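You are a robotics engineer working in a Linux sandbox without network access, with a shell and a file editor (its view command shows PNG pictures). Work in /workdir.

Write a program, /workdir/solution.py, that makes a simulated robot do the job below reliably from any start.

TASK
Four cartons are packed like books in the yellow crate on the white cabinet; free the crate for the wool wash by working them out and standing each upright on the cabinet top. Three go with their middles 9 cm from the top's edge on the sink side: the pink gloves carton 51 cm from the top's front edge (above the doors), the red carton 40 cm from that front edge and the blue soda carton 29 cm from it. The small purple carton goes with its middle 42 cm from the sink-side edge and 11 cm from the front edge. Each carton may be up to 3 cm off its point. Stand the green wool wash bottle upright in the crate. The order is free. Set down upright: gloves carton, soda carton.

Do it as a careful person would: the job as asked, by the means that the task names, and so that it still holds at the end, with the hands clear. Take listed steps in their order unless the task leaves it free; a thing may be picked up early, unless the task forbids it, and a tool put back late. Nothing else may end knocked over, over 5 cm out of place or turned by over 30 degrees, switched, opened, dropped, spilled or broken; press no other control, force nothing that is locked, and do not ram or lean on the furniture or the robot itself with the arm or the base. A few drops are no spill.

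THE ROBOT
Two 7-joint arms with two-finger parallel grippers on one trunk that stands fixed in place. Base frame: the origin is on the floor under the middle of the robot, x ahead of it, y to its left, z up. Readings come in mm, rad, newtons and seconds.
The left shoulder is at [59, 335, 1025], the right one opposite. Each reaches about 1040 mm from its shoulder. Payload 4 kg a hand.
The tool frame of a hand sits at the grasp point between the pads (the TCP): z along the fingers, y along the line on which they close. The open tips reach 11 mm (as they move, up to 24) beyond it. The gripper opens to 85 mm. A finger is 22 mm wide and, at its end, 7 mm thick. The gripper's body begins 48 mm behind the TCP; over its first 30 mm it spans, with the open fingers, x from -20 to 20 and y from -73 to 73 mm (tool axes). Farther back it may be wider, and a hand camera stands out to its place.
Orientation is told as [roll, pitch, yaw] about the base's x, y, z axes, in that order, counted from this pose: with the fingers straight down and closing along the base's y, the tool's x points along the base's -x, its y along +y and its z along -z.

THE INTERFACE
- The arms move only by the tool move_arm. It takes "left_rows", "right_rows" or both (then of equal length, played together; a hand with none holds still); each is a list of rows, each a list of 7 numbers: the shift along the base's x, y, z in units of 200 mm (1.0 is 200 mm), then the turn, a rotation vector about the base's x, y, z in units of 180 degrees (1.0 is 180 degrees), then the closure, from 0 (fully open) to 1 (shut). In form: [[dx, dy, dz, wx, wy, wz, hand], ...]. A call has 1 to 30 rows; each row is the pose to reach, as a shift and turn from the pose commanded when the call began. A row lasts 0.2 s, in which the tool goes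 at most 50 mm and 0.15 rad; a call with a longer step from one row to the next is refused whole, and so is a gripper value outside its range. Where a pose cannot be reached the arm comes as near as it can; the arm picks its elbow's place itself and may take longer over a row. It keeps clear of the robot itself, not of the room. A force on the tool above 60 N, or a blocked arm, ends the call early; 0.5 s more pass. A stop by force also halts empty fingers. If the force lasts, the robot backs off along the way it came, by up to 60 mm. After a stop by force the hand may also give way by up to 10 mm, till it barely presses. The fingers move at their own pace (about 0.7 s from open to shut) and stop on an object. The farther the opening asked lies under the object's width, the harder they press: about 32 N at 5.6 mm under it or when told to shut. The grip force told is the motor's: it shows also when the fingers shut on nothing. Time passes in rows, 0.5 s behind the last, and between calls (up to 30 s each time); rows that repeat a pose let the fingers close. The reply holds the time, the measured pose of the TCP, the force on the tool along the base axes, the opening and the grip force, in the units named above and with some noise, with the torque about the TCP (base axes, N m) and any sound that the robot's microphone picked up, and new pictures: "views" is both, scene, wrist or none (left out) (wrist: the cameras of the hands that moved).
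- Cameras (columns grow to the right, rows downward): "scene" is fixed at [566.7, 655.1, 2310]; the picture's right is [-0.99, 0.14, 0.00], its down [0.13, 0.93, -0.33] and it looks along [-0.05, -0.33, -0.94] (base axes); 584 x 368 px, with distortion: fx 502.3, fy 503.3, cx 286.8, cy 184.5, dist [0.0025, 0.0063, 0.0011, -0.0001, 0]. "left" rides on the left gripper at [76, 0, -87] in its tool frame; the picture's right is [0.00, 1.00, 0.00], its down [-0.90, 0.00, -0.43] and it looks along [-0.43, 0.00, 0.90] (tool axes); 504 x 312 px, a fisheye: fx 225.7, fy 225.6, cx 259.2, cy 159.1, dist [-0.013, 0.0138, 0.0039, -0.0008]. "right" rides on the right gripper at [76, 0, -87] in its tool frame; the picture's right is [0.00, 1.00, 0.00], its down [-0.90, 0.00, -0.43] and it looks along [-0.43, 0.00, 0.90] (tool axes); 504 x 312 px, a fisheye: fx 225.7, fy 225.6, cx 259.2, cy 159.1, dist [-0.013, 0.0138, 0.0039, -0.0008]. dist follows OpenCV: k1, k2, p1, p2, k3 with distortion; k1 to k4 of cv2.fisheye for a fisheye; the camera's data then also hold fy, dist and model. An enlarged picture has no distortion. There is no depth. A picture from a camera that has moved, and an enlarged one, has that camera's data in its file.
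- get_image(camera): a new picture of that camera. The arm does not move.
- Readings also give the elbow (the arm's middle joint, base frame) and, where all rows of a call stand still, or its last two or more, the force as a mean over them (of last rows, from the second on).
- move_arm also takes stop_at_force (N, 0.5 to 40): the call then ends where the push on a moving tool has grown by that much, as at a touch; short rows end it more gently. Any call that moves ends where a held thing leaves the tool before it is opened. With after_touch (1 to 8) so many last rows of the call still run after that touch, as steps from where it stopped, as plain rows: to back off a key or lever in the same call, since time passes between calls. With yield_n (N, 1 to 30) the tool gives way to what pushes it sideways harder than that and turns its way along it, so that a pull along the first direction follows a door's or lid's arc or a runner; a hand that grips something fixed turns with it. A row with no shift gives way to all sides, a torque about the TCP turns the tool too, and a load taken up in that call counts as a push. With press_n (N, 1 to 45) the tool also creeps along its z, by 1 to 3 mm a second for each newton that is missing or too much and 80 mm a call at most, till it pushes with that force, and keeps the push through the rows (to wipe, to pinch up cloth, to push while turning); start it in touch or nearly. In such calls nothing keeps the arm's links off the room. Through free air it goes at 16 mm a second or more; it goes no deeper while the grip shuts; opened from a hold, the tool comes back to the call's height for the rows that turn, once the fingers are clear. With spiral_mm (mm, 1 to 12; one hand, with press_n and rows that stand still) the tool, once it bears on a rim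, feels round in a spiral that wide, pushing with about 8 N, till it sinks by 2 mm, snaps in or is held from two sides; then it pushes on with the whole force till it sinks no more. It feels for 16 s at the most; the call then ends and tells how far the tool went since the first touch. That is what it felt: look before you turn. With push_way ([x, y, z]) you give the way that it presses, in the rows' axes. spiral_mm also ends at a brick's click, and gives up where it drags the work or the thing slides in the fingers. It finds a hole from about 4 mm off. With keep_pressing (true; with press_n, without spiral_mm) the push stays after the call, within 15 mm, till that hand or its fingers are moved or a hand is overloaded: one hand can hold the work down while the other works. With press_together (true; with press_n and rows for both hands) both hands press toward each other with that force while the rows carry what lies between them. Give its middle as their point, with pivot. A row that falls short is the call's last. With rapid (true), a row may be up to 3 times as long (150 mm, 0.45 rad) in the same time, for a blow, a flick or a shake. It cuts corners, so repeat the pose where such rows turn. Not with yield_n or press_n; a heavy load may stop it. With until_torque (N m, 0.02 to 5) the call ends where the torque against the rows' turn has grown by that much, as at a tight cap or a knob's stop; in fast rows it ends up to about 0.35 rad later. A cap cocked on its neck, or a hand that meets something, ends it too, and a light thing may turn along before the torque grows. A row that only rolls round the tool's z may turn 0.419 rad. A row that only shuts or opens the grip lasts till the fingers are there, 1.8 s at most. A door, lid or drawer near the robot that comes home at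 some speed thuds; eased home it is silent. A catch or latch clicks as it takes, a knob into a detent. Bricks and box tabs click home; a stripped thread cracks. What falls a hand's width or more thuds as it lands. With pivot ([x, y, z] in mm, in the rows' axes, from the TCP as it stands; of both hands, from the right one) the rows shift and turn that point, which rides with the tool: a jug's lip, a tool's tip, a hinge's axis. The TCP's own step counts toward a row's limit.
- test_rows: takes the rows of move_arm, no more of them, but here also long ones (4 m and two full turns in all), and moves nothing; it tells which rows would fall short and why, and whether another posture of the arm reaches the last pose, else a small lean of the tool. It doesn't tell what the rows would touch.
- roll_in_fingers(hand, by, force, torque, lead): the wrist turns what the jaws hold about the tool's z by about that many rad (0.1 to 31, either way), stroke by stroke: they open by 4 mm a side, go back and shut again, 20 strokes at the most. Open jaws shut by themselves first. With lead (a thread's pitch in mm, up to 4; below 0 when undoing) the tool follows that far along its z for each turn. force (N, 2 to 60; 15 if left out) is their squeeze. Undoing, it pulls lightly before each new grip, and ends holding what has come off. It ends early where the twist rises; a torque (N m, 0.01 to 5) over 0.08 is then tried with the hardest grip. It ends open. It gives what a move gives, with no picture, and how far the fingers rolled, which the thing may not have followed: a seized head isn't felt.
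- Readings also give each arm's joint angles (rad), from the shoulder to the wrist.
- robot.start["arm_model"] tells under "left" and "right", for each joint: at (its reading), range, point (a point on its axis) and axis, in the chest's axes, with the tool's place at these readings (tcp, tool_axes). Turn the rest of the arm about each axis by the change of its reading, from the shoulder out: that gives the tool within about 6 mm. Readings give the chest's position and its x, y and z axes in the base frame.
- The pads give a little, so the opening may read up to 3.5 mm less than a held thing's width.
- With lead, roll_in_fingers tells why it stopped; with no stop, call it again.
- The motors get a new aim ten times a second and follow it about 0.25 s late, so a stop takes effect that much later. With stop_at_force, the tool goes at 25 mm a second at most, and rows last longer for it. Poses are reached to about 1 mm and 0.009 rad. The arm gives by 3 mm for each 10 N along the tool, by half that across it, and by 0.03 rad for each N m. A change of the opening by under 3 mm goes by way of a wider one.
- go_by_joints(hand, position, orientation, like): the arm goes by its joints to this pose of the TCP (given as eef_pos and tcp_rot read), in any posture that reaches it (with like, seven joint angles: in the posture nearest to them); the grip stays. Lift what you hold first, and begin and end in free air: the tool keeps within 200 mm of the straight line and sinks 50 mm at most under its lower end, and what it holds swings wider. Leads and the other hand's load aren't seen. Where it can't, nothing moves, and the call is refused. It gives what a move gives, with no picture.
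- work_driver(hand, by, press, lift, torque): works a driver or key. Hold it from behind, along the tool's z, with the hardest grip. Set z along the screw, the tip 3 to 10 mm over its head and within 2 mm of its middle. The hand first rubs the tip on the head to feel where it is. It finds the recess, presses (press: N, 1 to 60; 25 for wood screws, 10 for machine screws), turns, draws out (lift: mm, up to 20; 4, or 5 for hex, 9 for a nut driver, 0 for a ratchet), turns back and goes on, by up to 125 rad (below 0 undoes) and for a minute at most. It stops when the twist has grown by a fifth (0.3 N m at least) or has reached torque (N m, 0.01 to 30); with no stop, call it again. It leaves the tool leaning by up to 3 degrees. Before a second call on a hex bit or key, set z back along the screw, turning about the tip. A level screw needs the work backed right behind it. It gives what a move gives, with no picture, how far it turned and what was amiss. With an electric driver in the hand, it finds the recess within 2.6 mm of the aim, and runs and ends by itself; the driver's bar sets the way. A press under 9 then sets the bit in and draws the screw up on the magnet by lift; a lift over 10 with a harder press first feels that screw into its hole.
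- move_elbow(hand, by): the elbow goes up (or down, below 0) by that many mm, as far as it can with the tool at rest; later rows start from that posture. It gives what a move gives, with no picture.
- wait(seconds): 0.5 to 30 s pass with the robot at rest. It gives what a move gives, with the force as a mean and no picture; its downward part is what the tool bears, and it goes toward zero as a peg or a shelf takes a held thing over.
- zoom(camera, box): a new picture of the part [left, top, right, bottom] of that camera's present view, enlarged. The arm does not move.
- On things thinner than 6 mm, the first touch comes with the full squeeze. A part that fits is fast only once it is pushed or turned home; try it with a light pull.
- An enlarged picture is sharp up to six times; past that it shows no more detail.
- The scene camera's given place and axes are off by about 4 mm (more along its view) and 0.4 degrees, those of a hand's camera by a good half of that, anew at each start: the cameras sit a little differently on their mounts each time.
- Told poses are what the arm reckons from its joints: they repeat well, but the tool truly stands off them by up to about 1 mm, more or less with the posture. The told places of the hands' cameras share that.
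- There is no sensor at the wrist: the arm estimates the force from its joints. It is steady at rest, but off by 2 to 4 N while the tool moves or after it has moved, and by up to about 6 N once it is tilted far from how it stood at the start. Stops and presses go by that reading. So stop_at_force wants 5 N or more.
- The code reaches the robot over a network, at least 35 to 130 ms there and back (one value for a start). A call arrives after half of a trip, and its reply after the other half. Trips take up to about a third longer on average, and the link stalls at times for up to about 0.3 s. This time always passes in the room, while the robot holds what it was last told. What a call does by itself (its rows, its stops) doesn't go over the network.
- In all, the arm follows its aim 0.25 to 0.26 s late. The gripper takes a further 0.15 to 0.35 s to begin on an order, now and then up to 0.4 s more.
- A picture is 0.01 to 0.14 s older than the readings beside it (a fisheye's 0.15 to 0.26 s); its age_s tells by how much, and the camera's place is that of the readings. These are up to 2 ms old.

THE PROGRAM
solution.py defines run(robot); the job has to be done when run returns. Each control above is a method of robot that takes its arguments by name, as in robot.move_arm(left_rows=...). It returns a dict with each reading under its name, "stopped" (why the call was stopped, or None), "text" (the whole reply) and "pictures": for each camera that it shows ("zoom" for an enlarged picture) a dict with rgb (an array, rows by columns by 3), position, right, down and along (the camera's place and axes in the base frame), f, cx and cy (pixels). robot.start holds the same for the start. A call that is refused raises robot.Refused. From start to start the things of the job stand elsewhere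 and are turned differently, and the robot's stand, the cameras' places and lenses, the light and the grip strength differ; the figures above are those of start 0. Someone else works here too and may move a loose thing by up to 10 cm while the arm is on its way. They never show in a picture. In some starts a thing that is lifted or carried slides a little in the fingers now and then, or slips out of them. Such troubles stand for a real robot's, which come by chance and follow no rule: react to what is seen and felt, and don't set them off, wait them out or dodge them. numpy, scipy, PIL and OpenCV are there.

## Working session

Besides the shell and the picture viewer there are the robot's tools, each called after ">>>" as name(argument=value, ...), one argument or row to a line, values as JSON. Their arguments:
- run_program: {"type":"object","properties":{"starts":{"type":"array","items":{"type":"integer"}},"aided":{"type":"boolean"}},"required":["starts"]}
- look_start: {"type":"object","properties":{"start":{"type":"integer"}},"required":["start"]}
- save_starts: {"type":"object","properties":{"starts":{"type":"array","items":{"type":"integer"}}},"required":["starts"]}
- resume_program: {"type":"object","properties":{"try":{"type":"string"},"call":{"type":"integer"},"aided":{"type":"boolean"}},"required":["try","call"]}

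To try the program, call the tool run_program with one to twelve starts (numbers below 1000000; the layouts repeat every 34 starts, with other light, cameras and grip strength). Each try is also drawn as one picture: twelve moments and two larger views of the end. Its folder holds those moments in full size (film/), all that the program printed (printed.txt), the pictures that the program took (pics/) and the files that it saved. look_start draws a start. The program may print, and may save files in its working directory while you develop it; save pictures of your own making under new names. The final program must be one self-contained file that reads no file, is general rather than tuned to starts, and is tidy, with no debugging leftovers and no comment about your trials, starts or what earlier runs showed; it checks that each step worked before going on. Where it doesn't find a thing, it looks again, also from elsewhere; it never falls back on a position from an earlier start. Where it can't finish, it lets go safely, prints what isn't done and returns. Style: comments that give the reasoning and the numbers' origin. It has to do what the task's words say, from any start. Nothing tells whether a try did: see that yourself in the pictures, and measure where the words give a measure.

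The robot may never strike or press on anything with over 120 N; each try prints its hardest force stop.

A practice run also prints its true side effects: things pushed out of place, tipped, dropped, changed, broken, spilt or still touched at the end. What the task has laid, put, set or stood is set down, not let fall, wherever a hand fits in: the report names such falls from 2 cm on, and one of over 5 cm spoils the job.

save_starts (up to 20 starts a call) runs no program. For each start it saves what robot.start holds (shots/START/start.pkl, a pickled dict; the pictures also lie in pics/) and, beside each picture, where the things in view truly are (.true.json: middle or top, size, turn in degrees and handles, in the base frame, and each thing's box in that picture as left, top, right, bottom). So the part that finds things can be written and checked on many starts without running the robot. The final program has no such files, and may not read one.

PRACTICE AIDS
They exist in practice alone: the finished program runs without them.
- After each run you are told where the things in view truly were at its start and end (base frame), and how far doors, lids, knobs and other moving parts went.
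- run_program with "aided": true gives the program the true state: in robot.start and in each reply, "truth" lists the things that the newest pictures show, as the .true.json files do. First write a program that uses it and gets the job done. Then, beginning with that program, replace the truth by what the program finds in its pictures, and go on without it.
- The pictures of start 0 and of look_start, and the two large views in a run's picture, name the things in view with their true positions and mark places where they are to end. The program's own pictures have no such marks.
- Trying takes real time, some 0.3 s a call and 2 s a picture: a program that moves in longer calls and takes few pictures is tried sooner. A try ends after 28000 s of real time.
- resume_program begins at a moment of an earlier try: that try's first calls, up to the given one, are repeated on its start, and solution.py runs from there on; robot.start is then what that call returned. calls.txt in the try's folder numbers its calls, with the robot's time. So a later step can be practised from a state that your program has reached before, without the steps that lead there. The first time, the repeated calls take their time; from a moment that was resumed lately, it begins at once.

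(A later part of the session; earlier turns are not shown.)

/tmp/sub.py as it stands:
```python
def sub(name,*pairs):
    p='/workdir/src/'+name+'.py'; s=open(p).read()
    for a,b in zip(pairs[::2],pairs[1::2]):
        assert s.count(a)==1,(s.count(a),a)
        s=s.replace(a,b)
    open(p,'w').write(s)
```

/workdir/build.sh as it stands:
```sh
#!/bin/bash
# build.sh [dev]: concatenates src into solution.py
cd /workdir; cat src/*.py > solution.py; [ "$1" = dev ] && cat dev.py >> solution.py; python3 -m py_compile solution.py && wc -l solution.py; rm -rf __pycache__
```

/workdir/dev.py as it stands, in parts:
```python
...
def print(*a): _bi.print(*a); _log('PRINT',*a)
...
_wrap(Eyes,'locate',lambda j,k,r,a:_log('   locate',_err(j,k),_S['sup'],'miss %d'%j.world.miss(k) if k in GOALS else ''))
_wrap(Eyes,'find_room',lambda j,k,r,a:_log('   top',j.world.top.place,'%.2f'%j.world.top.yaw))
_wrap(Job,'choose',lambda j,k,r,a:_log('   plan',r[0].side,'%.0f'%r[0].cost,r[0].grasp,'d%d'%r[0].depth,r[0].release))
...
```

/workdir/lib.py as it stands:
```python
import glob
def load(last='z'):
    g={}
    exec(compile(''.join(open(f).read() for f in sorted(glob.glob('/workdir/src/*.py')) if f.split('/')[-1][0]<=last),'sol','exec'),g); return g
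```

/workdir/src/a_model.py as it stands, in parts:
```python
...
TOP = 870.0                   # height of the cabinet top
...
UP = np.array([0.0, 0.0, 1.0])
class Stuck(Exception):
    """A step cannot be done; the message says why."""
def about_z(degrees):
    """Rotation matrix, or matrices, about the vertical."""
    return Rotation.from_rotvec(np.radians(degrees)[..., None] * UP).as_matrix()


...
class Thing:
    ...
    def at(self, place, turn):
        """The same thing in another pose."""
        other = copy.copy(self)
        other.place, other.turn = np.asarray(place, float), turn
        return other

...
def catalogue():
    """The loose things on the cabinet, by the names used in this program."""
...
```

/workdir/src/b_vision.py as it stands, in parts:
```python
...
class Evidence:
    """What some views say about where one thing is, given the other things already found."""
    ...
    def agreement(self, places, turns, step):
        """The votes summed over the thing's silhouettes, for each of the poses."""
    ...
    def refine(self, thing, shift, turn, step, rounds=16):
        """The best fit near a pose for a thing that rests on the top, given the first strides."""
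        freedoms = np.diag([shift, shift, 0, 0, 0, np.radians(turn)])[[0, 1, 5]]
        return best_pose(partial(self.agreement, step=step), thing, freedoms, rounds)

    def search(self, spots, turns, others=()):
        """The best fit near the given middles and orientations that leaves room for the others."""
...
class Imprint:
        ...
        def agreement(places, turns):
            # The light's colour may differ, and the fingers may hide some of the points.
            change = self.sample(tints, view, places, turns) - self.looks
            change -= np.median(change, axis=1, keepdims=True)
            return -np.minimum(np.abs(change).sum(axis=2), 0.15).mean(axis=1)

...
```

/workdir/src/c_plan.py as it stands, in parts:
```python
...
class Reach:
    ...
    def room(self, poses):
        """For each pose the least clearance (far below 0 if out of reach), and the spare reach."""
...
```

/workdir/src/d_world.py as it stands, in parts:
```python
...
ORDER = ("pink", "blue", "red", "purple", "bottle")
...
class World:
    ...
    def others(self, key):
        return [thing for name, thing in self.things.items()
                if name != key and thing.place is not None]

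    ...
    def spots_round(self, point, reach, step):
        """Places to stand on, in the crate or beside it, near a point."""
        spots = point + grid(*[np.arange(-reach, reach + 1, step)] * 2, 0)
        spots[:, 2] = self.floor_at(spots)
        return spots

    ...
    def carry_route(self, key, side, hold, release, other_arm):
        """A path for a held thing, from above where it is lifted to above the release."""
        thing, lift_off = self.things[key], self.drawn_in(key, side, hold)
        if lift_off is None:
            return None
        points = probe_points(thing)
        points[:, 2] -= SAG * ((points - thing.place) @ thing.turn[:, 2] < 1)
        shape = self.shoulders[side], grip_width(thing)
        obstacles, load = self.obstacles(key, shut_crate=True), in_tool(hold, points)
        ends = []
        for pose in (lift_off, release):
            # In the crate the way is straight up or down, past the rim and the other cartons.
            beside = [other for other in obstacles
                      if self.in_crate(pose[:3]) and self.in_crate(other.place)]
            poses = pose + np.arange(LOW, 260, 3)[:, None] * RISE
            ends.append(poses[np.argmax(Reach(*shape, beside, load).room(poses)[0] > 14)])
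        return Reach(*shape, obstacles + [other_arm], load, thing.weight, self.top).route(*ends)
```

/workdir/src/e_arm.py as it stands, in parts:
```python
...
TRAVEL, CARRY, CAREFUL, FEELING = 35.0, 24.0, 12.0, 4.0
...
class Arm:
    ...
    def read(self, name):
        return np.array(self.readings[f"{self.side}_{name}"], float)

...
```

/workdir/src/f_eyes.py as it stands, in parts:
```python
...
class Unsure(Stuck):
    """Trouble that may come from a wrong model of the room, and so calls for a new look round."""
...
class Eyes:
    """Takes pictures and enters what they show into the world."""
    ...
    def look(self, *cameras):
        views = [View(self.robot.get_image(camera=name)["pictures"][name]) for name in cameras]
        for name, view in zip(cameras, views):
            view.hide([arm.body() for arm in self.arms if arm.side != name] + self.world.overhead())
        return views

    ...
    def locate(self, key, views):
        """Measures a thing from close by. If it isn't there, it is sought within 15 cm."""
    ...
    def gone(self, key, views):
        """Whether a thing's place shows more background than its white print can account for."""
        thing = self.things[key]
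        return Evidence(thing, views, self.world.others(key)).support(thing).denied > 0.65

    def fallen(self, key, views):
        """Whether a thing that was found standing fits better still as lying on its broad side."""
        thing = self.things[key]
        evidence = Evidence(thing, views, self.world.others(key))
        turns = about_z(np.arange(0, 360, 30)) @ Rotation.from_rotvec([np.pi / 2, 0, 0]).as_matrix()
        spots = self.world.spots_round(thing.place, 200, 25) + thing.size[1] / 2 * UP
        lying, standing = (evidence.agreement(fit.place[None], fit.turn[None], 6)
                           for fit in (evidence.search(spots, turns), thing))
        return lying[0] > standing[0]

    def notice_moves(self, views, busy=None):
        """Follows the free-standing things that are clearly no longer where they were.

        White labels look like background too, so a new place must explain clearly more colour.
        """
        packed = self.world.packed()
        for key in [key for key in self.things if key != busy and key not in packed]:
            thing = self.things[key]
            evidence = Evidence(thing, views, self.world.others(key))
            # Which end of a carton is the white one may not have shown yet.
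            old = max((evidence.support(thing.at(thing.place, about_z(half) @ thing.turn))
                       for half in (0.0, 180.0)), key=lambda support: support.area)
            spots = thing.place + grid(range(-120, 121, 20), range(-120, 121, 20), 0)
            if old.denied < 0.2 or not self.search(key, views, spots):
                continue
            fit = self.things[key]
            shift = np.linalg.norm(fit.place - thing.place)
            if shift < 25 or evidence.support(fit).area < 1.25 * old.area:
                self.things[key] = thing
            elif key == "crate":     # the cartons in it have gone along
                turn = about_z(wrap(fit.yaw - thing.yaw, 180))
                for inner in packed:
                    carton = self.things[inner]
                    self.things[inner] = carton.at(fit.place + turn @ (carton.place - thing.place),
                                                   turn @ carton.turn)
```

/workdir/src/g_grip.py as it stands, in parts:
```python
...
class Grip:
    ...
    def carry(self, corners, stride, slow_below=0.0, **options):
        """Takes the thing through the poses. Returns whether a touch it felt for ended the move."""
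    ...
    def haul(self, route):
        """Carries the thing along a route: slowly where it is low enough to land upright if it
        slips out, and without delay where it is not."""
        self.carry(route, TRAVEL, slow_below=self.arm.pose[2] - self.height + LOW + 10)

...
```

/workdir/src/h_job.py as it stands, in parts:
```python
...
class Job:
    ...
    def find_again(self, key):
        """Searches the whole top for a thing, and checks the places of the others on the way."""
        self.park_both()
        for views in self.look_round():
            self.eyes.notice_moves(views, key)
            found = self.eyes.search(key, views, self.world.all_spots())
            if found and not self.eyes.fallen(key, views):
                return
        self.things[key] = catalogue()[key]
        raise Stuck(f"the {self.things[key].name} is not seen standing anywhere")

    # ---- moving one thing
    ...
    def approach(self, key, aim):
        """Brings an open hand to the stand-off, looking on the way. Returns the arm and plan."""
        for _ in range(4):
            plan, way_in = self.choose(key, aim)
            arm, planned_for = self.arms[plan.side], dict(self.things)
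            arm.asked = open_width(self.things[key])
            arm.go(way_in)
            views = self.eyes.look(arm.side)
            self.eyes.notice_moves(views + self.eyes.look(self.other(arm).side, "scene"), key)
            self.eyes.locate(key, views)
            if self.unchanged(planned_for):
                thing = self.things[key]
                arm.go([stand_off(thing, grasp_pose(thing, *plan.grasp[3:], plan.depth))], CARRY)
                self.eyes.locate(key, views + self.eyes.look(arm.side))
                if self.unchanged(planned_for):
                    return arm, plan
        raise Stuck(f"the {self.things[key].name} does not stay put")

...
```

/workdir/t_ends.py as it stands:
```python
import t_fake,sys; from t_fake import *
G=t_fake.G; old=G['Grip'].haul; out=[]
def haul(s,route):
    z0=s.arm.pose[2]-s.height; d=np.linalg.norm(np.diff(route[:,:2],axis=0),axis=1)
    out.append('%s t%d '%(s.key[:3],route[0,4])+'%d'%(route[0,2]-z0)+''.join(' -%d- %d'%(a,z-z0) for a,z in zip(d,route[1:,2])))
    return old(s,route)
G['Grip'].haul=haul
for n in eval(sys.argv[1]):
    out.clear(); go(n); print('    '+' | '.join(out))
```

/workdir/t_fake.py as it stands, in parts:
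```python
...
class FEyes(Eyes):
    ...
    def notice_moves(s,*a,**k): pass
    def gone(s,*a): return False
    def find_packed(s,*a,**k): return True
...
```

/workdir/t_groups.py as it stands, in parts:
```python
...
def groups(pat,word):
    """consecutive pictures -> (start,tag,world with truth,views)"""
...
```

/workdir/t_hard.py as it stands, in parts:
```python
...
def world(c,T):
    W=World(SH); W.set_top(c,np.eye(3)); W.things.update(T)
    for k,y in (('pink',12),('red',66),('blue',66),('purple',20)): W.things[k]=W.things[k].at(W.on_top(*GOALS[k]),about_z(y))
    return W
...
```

```bash
cd /workdir && cat t_groups.py; python3 - <<'E'
import pickle,glob,itertools
for d in ('022_start251','018_start209','012_start96','023_start245'):
    L=pickle.load(open('runs/%s/log.pkl'%d,'rb'))
    print(d,[(k,len(list(g))) for k,g in itertools.groupby(t for t,r in L if r.get('pictures'))][-12:])
E
```

```text
import lib,sys,itertools as it; globals().update(lib.load('f'))
from data import *; from t_survey import true_pose
class FakeRobot:
    def __init__(s,st): s.start=st
def groups(pat,word):
    """consecutive pictures -> (start,tag,world with truth,views)"""
    for d in sorted(glob.glob('runs/'+pat)):
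        if not glob.glob(d+'/log.pkl'): continue
        X=list(run(d)); s=X[0]['start']; st=pickle.load(open(f'shots/{s%34}/start.pkl','rb')); G=[]
        for x in X:
            if G and x['i']==G[-1][-1]['i']+1: G[-1].append(x)
            else: G.append([x])
        for g in G:
            if not word(g): continue
            x=g[-1]; rd={**st,**x['rep']}; arms=[Arm(FakeRobot(st),rd,a) for a in('left','right')]
            W=World({a.side:a.shoulder for a in arms}); W.set_top(np.append(corner(s),TOP),np.eye(3))
            for k in W.things:
                p,y=true_pose(k,x['T'][k]); W.things[k]=W.things[k].at(p,about_z(y))
            V=[]
            for y in g:
                v=View(y['pic']); v.hide([a.body() for a in arms if a.side!=y['cam']]+W.overhead()); v.cam=y['cam']; V.append(v)
            yield dict(s=s,tag=x['tag'],W=W,V=V,T=x['T'],i=x['i'],arms=arms,d=d)
if __name__=='__main__':
    from viz import outline,masks; from mont import mont
    ims=[]
    for g in groups('011*',lambda g:any(x['cam']=='scene' for x in g) and g[0]['tag']):
        W=g['W']; out=[]
        for k,th in W.things.items():
            if k in W.packed() or th.place[2]>880: continue
            per=[Evidence(th,[v],W.others(k)).support(th) for v in g['V']]; a=Evidence(th,g['V'],W.others(k)).support(th)
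            if a[1]>0.2:
                out.append('%s %.2f/%.2f ['%(k,*a)+' '.join('%s %.2f/%.2f'%(v.cam[0],*p) for v,p in zip(g['V'],per))+']')
                v=g['V'][int(np.argmax([p[1]*(p[1]>0) for p in per]))]; im=cv2.resize(v.picture['rgb'][...,::-1],None,fx=2,fy=2); im[cv2.resize(v.hidden.astype(np.uint8),None,fx=2,fy=2)>0]//=2; outline(im,v,th,(255,0,255),2)
                u,w=v.pixels((th.middle-v.eye)@v.axes); u=int(np.clip(2*u-100,0,im.shape[1]-200)); w=int(np.clip(2*w-100,0,im.shape[0]-200)); im=im[w:w+200,u:u+200].copy(); cv2.putText(im,'%d %s %s'%(g['s'],k,v.cam),(2,14),0,0.5,(0,0,255),1); ims.append(im)
        if out: print(g['s'],g['i'],g['tag'],' | '.join(out))
    cv2.imwrite('v/ov.png',mont(ims[:40],8))
022_start251 [('red', 2), ('red/let_go', 2), ('purple/approach', 4), ('purple/grasp', 1), ('purple/lift/slide', 1), ('purple/slide', 1), ('purple', 2), ('purple/let_go', 2), ('bottle/approach', 7), ('bottle', 2), ('bottle/let_go', 2), ('stand_back', 3)]
018_start209 [('purple/approach', 7), ('purple/let_go', 2), ('purple/approach', 4), ('purple/let_go', 2), ('purple/approach', 10), ('purple/let_go', 2), ('purple/approach', 7), ('purple/let_go', 2), ('bottle/approach', 4), ('bottle', 2), ('bottle/let_go', 2), ('stand_back', 3)]
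012_start96 [('purple/approach', 4), ('purple/grasp', 1), ('purple/lift/slide', 1), ('purple/slide', 1), ('purple', 2), ('purple/let_go', 2), ('bottle/approach', 4), ('bottle/grasp', 1), ('bottle/lift/slide', 1), ('bottle/let_go', 2), ('bottle/approach', 3), ('find_again', 11)]
023_start245 [('find_again', 5), ('look_into_crate', 1), ('find_again', 5), ('look_into_crate', 1), ('find_again', 5), ('look_into_crate', 1), ('find_again', 5), ('look_into_crate', 1), ('find_again', 5), ('look_into_crate', 1), ('find_again', 30), ('stand_back', 3)]
```

```bash
cd /workdir && cat > t_fallen2.py <<'E'
from t_groups import *
import time
TIPS=Rotation.from_rotvec([[45,0,0],[90,0,0],[0,90,0],[0,-90,0]],degrees=True).as_matrix()
def ratio(W,k,V):
    th=W.things[k]; E=Evidence(th,V,W.others(k)); f=[th]
    for tip in TIPS: f.append(E.search(W.spots_round(th.place,150,25)+np.abs(tip[2])@th.size/2*UP,about_z(np.arange(0,360,30))@tip))
    a=E.agreement(np.array([x.place for x in f]),np.array([x.turn for x in f]),6); return a[1:]/abs(a[0])
np.set_printoptions(precision=2,suppress=True)
def merged(d,word,n=None):
    G=list(groups(d,lambda g:word in g[0]['tag'])); out=[]
    for g in G:
        if out and g['i']-out[-1]['i']<=len(g['V'])+2 and (n is None or len(out[-1]['V'])<n): g=dict(g,V=out[-1]['V']+g['V']); out[-1]=g
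        else: out.append(g)
    return out
if sys.argv[1]=='lying':
  for d,k in (('022_start251','pink'),('018_start209','purple'),('012_start96','bottle'),('023_start245','blue'),('023_start245','red'),('017_start7','pink'),('017_start33','bottle'),('017_start28','bottle')):
    for word,n in((k+'/let_go',2),('find_again',5),('stand_back',3)):
      for g in [g for g in merged(d,word,n) if g['T'][k]['tilt']>20][:1]:
        W=g['W']; E=Eyes(None,g['arms'],W); W.things[k]=W.things[k].at([*g['T'][k]['centre'][:2],TOP],np.eye(3)); t=time.time()
        ok=E.search(k,g['V'],W.spots_round(W.things[k].place,150,15))
        print(d,k,word,len(g['V']),'found standing' if ok else 'not found',ratio(W,k,g['V']) if ok else '','%.1fs'%(time.time()-t),flush=True)
else:
  R=[]
  for d in sorted(glob.glob('runs/'+sys.argv[2])):
    for g in merged(d[5:],sys.argv[1],int(sys.argv[3])):
      W=g['W']; E=Eyes(None,g['arms'],W); true=dict(W.things)
      for k in ORDER:
        if g['T'][k]['tilt']>10 or (sys.argv[1]=='let_go' and not g['tag'].startswith(k)): continue
        ev=Evidence(true[k],g['V'],W.others(k))
        W.things[k]=max((ev.refine(true[k].at(true[k].place,about_z(h)@true[k].turn),4,4,step=6) for h in(0.,180.)),key=lambda f:f.score).thing
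        r=ratio(W,k,g['V']); R.append((r.max(),k,g['s'],r)); W.things[k]=true[k]
  R.sort(key=lambda r:-r[0]); print(sys.argv[1],len(R),'median %.2f'%R[len(R)//2][0]); [print(*r[1:]) for r in R[:8]]
E
(OMP_NUM_THREADS=1 python3 t_fallen2.py lying > /tmp/a.txt 2>&1;  OMP_NUM_THREADS=1 python3 t_fallen2.py let_go '023*' 2 >> /tmp/a.txt 2>&1) & (OMP_NUM_THREADS=1 python3 t_fallen2.py stand_back '02[03]*' 3 > /tmp/b.txt 2>&1; OMP_NUM_THREADS=1 python3 t_fallen2.py find_again '020*' 5 >> /tmp/b.txt 2>&1); wait; cat /tmp/a.txt /tmp/b.txt
```

```text
022_start251 pink pink/let_go 2 found standing [0.11 0.44 1.41 0.36] 0.5s
022_start251 pink find_again 5 found standing [0.08 0.15 1.47 0.39] 1.0s
022_start251 pink stand_back 3 not found  0.2s
018_start209 purple purple/let_go 2 found standing [1.23 1.16 0.66 0.4 ] 0.4s
018_start209 purple stand_back 3 found standing [0.97 1.03 0.68 0.46] 0.5s
012_start96 bottle bottle/let_go 2 found standing [1.36 1.55 2.08 2.08] 0.7s
012_start96 bottle find_again 5 not found  0.4s
023_start245 blue blue/let_go 2 found standing [0.94 0.98 0.88 0.4 ] 0.5s
023_start245 blue find_again 5 found standing [1.14 0.89 0.88 0.44] 1.1s
023_start245 blue stand_back 3 found standing [1.29 0.98 1.   0.59] 0.7s
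023_start245 red find_again 5 found standing [1.05 0.86 1.07 0.87] 0.9s
023_start245 red stand_back 3 found standing [1.16 0.76 1.04 0.98] 0.6s
let_go 63 median 0.74
pink 248 [0.92 0.93 0.74 0.21]
blue 251 [0.89 0.92 0.81 0.13]
blue 70 [0.88 0.92 0.8  0.12]
blue 70 [0.85 0.92 0.8  0.13]
red 248 [0.51 0.42 0.88 0.18]
red 188 [0.5  0.45 0.87 0.15]
red 251 [0.72 0.69 0.87 0.19]
red 229 [0.51 0.48 0.87 0.14]
stand_back 117 median 0.65
red 7 [1.17 0.77 0.94 0.63]
purple 204 [1.07 0.69 0.68 0.91]
purple 70 [1.05 0.82 0.86 0.81]
purple 96 [1.04 0.81 0.81 0.82]
purple 28 [1.02 0.73 0.74 0.91]
red 225 [0.74 0.45 0.92 0.53]
red 33 [0.61 0.45 0.92 0.63]
red 11 [0.91 0.45 0.62 0.4 ]
find_again 10 median 0.69
purple 7 [1.09 0.53 1.01 0.54]
purple 32 [0.84 0.52 0.51 0.32]
red 32 [0.84 0.6  0.79 0.35]
bottle 32 [0.81 0.16 0.11 0.11]
blue 7 [0.7  0.27 0.24 0.25]
pink 7 [0.69 0.43 0.35 0.42]
blue 32 [0.55 0.32 0.42 0.15]
pink 32 [0.47 0.17 0.41 0.19]
```

```bash
cd /workdir && python3 - <<'E'
exec(open('/tmp/sub.py').read())
sub('f_eyes',
'''        """Whether a thing that was found standing fits better still as lying on its broad side."""
        thing = self.things[key]
        evidence = Evidence(thing, views, self.world.others(key))
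        turns = about_z(np.arange(0, 360, 30)) @ Rotation.from_rotvec([np.pi / 2, 0, 0]).as_matrix()
        spots = self.world.spots_round(thing.place, 200, 25) + thing.size[1] / 2 * UP
        lying, standing = (evidence.agreement(fit.place[None], fit.turn[None], 6)
                           for fit in (evidence.search(spots, turns), thing))
        return lying[0] > standing[0]
''','''        """Whether a thing that was found standing fits better still as lying on any side."""
        thing = self.things[key]
        evidence, fits = Evidence(thing, views, self.world.others(key)), [thing]
        for axis in ([1, 0, 0], [0, 1, 0], [0, -1, 0]):
            tipped = Rotation.from_rotvec(np.pi / 2 * np.array(axis)).as_matrix()
            spots = self.world.spots_round(thing.place, 150, 25)
            fits.append(evidence.search(spots + abs(tipped[2] @ thing.size) / 2 * UP,
                                        about_z(np.arange(0, 360, 30)) @ tipped))
        return max(fits, key=lambda fit: evidence.agreement(fit.place[None], fit.turn[None], 6)[0]
                   ) is not thing
''')
sub('h_job',
'''        self.eyes.locate(key, views + self.eyes.look(arm.side))

    def move(''','''        views += self.eyes.look(arm.side)
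        self.eyes.locate(key, views)
        if self.eyes.fallen(key, views):
            raise Unsure(f"the {thing.name} seems to have tipped over")

    def move(''',
'''        self.things[key] = catalogue()[key]
        raise Stuck(f"the {self.things[key].name} is not seen standing anywhere")
''','''        # In falling it may have taken others along.
        missing = [key] + [other for other in ORDER if self.eyes.gone(other, views)]
        self.things.update({each: catalogue()[each] for each in missing})
        raise Stuck(f"the {self.things[key].name} is not seen standing anywhere")
''')
sub('d_world','''.room(poses)[0] > 14)])''','''.room(poses)[0] > 20)])''')
sub('g_grip','self.carry(route, TRAVEL, slow_below','self.carry(route, CARRY, slow_below')
E
sed -n '/def fallen/,/is not thing/p' src/f_eyes.py; (OMP_NUM_THREADS=1 python3 t_ends.py "range(0,34,2)" > /tmp/a.txt 2>&1 & OMP_NUM_THREADS=1 python3 t_ends.py "range(1,34,2)" > /tmp/b.txt 2>&1; wait); cut -c1-200 /tmp/a.txt /tmp/b.txt | grep -v '^  ' | tail -40
```

```text
    def fallen(self, key, views):
        """Whether a thing that was found standing fits better still as lying on any side."""
        thing = self.things[key]
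        evidence, fits = Evidence(thing, views, self.world.others(key)), [thing]
        for axis in ([1, 0, 0], [0, 1, 0], [0, -1, 0]):
            tipped = Rotation.from_rotvec(np.pi / 2 * np.array(axis)).as_matrix()
            spots = self.world.spots_round(thing.place, 150, 25)
            fits.append(evidence.search(spots + abs(tipped[2] @ thing.size) / 2 * UP,
                                        about_z(np.arange(0, 360, 30)) @ tipped))
        return max(fits, key=lambda fit: evidence.agreement(fit.place[None], fit.turn[None], 6)[0]
                   ) is not thing
Traceback (most recent call last):
TypeError: list indices must be integers or slices, not tuple
Traceback (most recent call last):
TypeError: list indices must be integers or slices, not tuple
```

```bash
cd /workdir && python3 - <<'E'
exec(open('/tmp/sub.py').read())
s=open('src/f_eyes.py').read(); a=s.index('        evidence, fits = Evidence(thing, views'); b=s.index('    def notice_moves')
s=s[:a]+'''        evidence = Evidence(thing, views, self.world.others(key))
        spots, fits = self.world.spots_round(thing.place, 150, 25), [thing]
        for angles in ([90, 0], [0, 90], [0, -90]):
            tipped = Rotation.from_euler("xy", angles, degrees=True).as_matrix()
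            fits.append(evidence.search(spots + abs(tipped[2] @ thing.size) / 2 * UP,
                                        about_z(np.arange(0, 360, 30)) @ tipped))
        scores = [evidence.agreement(fit.place[None], fit.turn[None], 6) for fit in fits]
        return np.argmax(scores) > 0

'''+s[b:]
open('src/f_eyes.py','w').write(s)
E
sed -i 's/    def gone(s,\*a): return False/    def gone(s,*a): return False\n    fallen=gone/' t_fake.py
(OMP_NUM_THREADS=1 python3 t_ends.py "range(0,34,2)" > /tmp/a.txt 2>&1 & OMP_NUM_THREADS=1 python3 t_ends.py "range(1,34,2)" > /tmp/b.txt 2>&1; wait); cut -c1-200 /tmp/a.txt /tmp/b.txt | grep -v '^  ' | sed 's/ l q.* (/ (/' | tail -40; grep -h '^  ' /tmp/a.txt | head -4 | cut -c1-330
```

```text
Traceback (most recent call last):
TypeError: list indices must be integers or slices, not tuple
Traceback (most recent call last):
TypeError: list indices must be integers or slices, not tuple
  File "/workdir/t_ends.py", line 9, in <module>
    out.clear(); go(n); print('    '+' | '.join(out))
                 ~~^^^
  File "/workdir/t_fake.py", line 64, in go
```

```bash
cd /workdir && tail -8 /tmp/a.txt
```

```text
                                                       ~~~~~~~~^^^^^^^^^^^
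  File "sol", line 1586, in move
  File "sol", line 1555, in deliver
  File "sol", line 1323, in set_down
  File "/workdir/t_ends.py", line 4, in haul
    z0=s.arm.pose[2]-s.height; d=np.linalg.norm(np.diff(route[:,:2],axis=0),axis=1)
                                                        ~~~~~^^^^^^
TypeError: list indices must be integers or slices, not tuple
```

```bash
cd /workdir && sed -i 's/    z0=s.arm.pose\[2\]-s.height;/    if len(route)<2: return old(s,route)\n    z0=s.arm.pose[2]-s.height;/' t_ends.py
(OMP_NUM_THREADS=1 python3 t_ends.py "range(0,34,2)" > /tmp/a.txt 2>&1 & OMP_NUM_THREADS=1 python3 t_ends.py "range(1,34,2)" > /tmp/b.txt 2>&1; wait); cut -c1-200 /tmp/a.txt /tmp/b.txt | grep -v '^  ' | sed 's/ l q.* (/ (/' | tail -40; grep -h '^  ' /tmp/a.txt | head -4 | cut -c1-330
```

```text
0 29s 197s pinR bluRR redR purL botR [] (87, 'wall bo', 'r', 'pinR')
2 26s 201s pinR bluRR redR purL botR [] (102, 'ammonia', 'r', 'botR')
4 27s 192s pinR bluRR redR purR botR [] (90, 'wall bo', 'r', 'pinR')
6 37s 214s botR pinR bluRR redR purR botR [] (102, 'ammonia', 'r', 'botR')
8 28s 185s pinR bluRR redR purR botR [] (102, 'tap', 'r', 'redR')
10 34s 198s pinRR bluRR redRR purR botL [] (67, 'ammonia', 'l', 'botL')
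12 42s 188s pinR bluRR redR purR botR [] (102, 'ammonia', 'r', 'pinR')
14 37s 199s pinR bluLL redR purL botL [] (73, 'wall bo', 'l', 'botL')
16 29s 196s pinR bluRR redR purR botR [] (57, 'blue so', 'r', 'botR')
18 24s 187s pinR bluRR redR purR botR [] (102, 'shelf', 'r', 'redR')
20 23s 188s pinR bluRR redR purR botR [] (102, 'ammonia', 'r', 'purR')
22 27s 201s pinR bluLL redR purR botL [] (56, 'ammonia', 'l', 'botL')
24 28s 191s pinR bluRR redR purR botR [] (90, 'shelf', 'r', 'redR')
26 27s 194s pinR bluRR redR purR botR [] (102, 'ammonia', 'r', 'botR')
28 25s 188s pinR bluRR redR purL botL [] (102, 'ammonia', 'l', 'botL')
30 26s 192s pinR bluRR redR purL botL [] (61, 'ammonia', 'l', 'botL')
32 27s 199s pinL bluLL redL purL botL [] (42, 'wall bo', 'l', 'botL')
1 29s 191s pinR bluRR redR purL botR [] (103, 'wall bo', 'r', 'pinR')
3 26s 195s pinR bluRR redR purR botR [] (102, 'ammonia', 'r', 'purR')
5 25s 192s pinR bluRR redR purL botR [] (104, 'wool wa', 'r', 'pinR')
7 28s 195s pinR bluRR redR purR botL [] (52, 'ammonia', 'l', 'botL')
9 28s 188s pinR bluRR redR purR botR [] (102, 'ammonia', 'r', 'purR')
11 33s 196s pinR bluRR redR purR botR [] (79, 'ammonia', 'r', 'botR')
13 34s 185s pinR bluRR redR purR botR [] (102, 'wool wa', 'r', 'pinR')
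15 50s 192s pinR bluRR redR purR botR [] (82, 'ammonia', 'r', 'botR')
17 29s 191s pinR bluRR redR purR botR [] (102, 'ammonia', 'r', 'botR')
19 26s 194s pinR bluRR redR purL botL [] (70, 'ammonia', 'l', 'botL')
21 23s 197s pinR bluRR redR purR botL [] (33, 'ammonia', 'l', 'botL')
23 30s 190s pinR bluRR redR purR botR [] (52, 'ammonia', 'r', 'botR')
25 28s 187s pinR bluRR redR purR botR [] (103, 'shelf', 'r', 'redR')
27 27s 191s pinR bluRR redR purR botR [] (63, 'wall bo', 'r', 'redR')
29 28s 194s pinR bluRR redR purR botR [] (102, 'ammonia', 'r', 'botR')
31 26s 193s pinR bluRR redR purR botR [] (102, 'ammonia', 'r', 'botR')
33 26s 193s pinR bluRR redR purR botR [] (62, 'wall bo', 'r', 'redR')
    pin t34 186 -13- 201 -80- 194 -89- 129 -64- 35 -131- 38 -43- 35 | blu t25 177 -12- 190 -145- 200 -106- 95 -34- 35 -72- 35 | red t34 123 -120- 155 -87- 111 -103- 35 -101- 35 -13- 35 | pur t15 123 -43- 141 -171- 134 -19- 115 -13- 61 -13- 35 | bot t60 39 -143- 39 -128- 137 -145- 138 -16- 127
    pin t40 186 -2- 195 -102- 185 -70- 124 -46- 35 -205- 35 | blu t25 177 -12- 190 -145- 200 -106- 95 -34- 35 -72- 35 | red t34 123 -155- 155 -105- 35 -76- 45 -35- 35 -1- 35 -47- 35 -10- 35 | pur t15 123 -43- 141 -171- 134 -19- 115 -13- 61 -13- 35 | bot t60 39 -172- 39 -22- 150 -151- 145 -23- 127
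    pin t34 186 -24- 196 -65- 194 -82- 140 -53- 35 -118- 35 -64- 35 | blu t25 174 -2- 189 -80- 233 -134- 109 -23- 35 -88- 35 | red t35 123 -160- 145 -48- 95 -28- 35 -64- 35 -116- 35 -13- 35 | pur t10 123 -149- 156 -115- 119 -4- 35 | bot t65 39 -19- 38 -58- 39 -150- 39 -54- 157 -123- 151 -40- 127
    bot t60 39 -90- 39 | pin t39 186 -28- 203 -89- 184 -92- 89 -27- 35 -193- 35 | blu t20 177 -6- 190 -73- 220 -72- 176 -45- 108 -26- 35 -44- 35 | red t35 123 -64- 190 -231- 243 -61- 153 -13- 79 -34- 35 -18- 35 | pur t10 123 -159- 151 -96- 122 -49- 35 | bot t60 39 -191- 261 -214- 127
```

```bash
cd /workdir && cat >> dev.py.tmp <<'E'
E
rm dev.py.tmp; sed -i "s/^_wrap(Eyes,'find_room'/_wrap(Eyes,'fallen',lambda j,k,r,a:r and _log('   FALLEN',_err(j,k)))\n_wrap(Eyes,'find_room'/" dev.py; ./build.sh dev
```

```text
1705 solution.py
```

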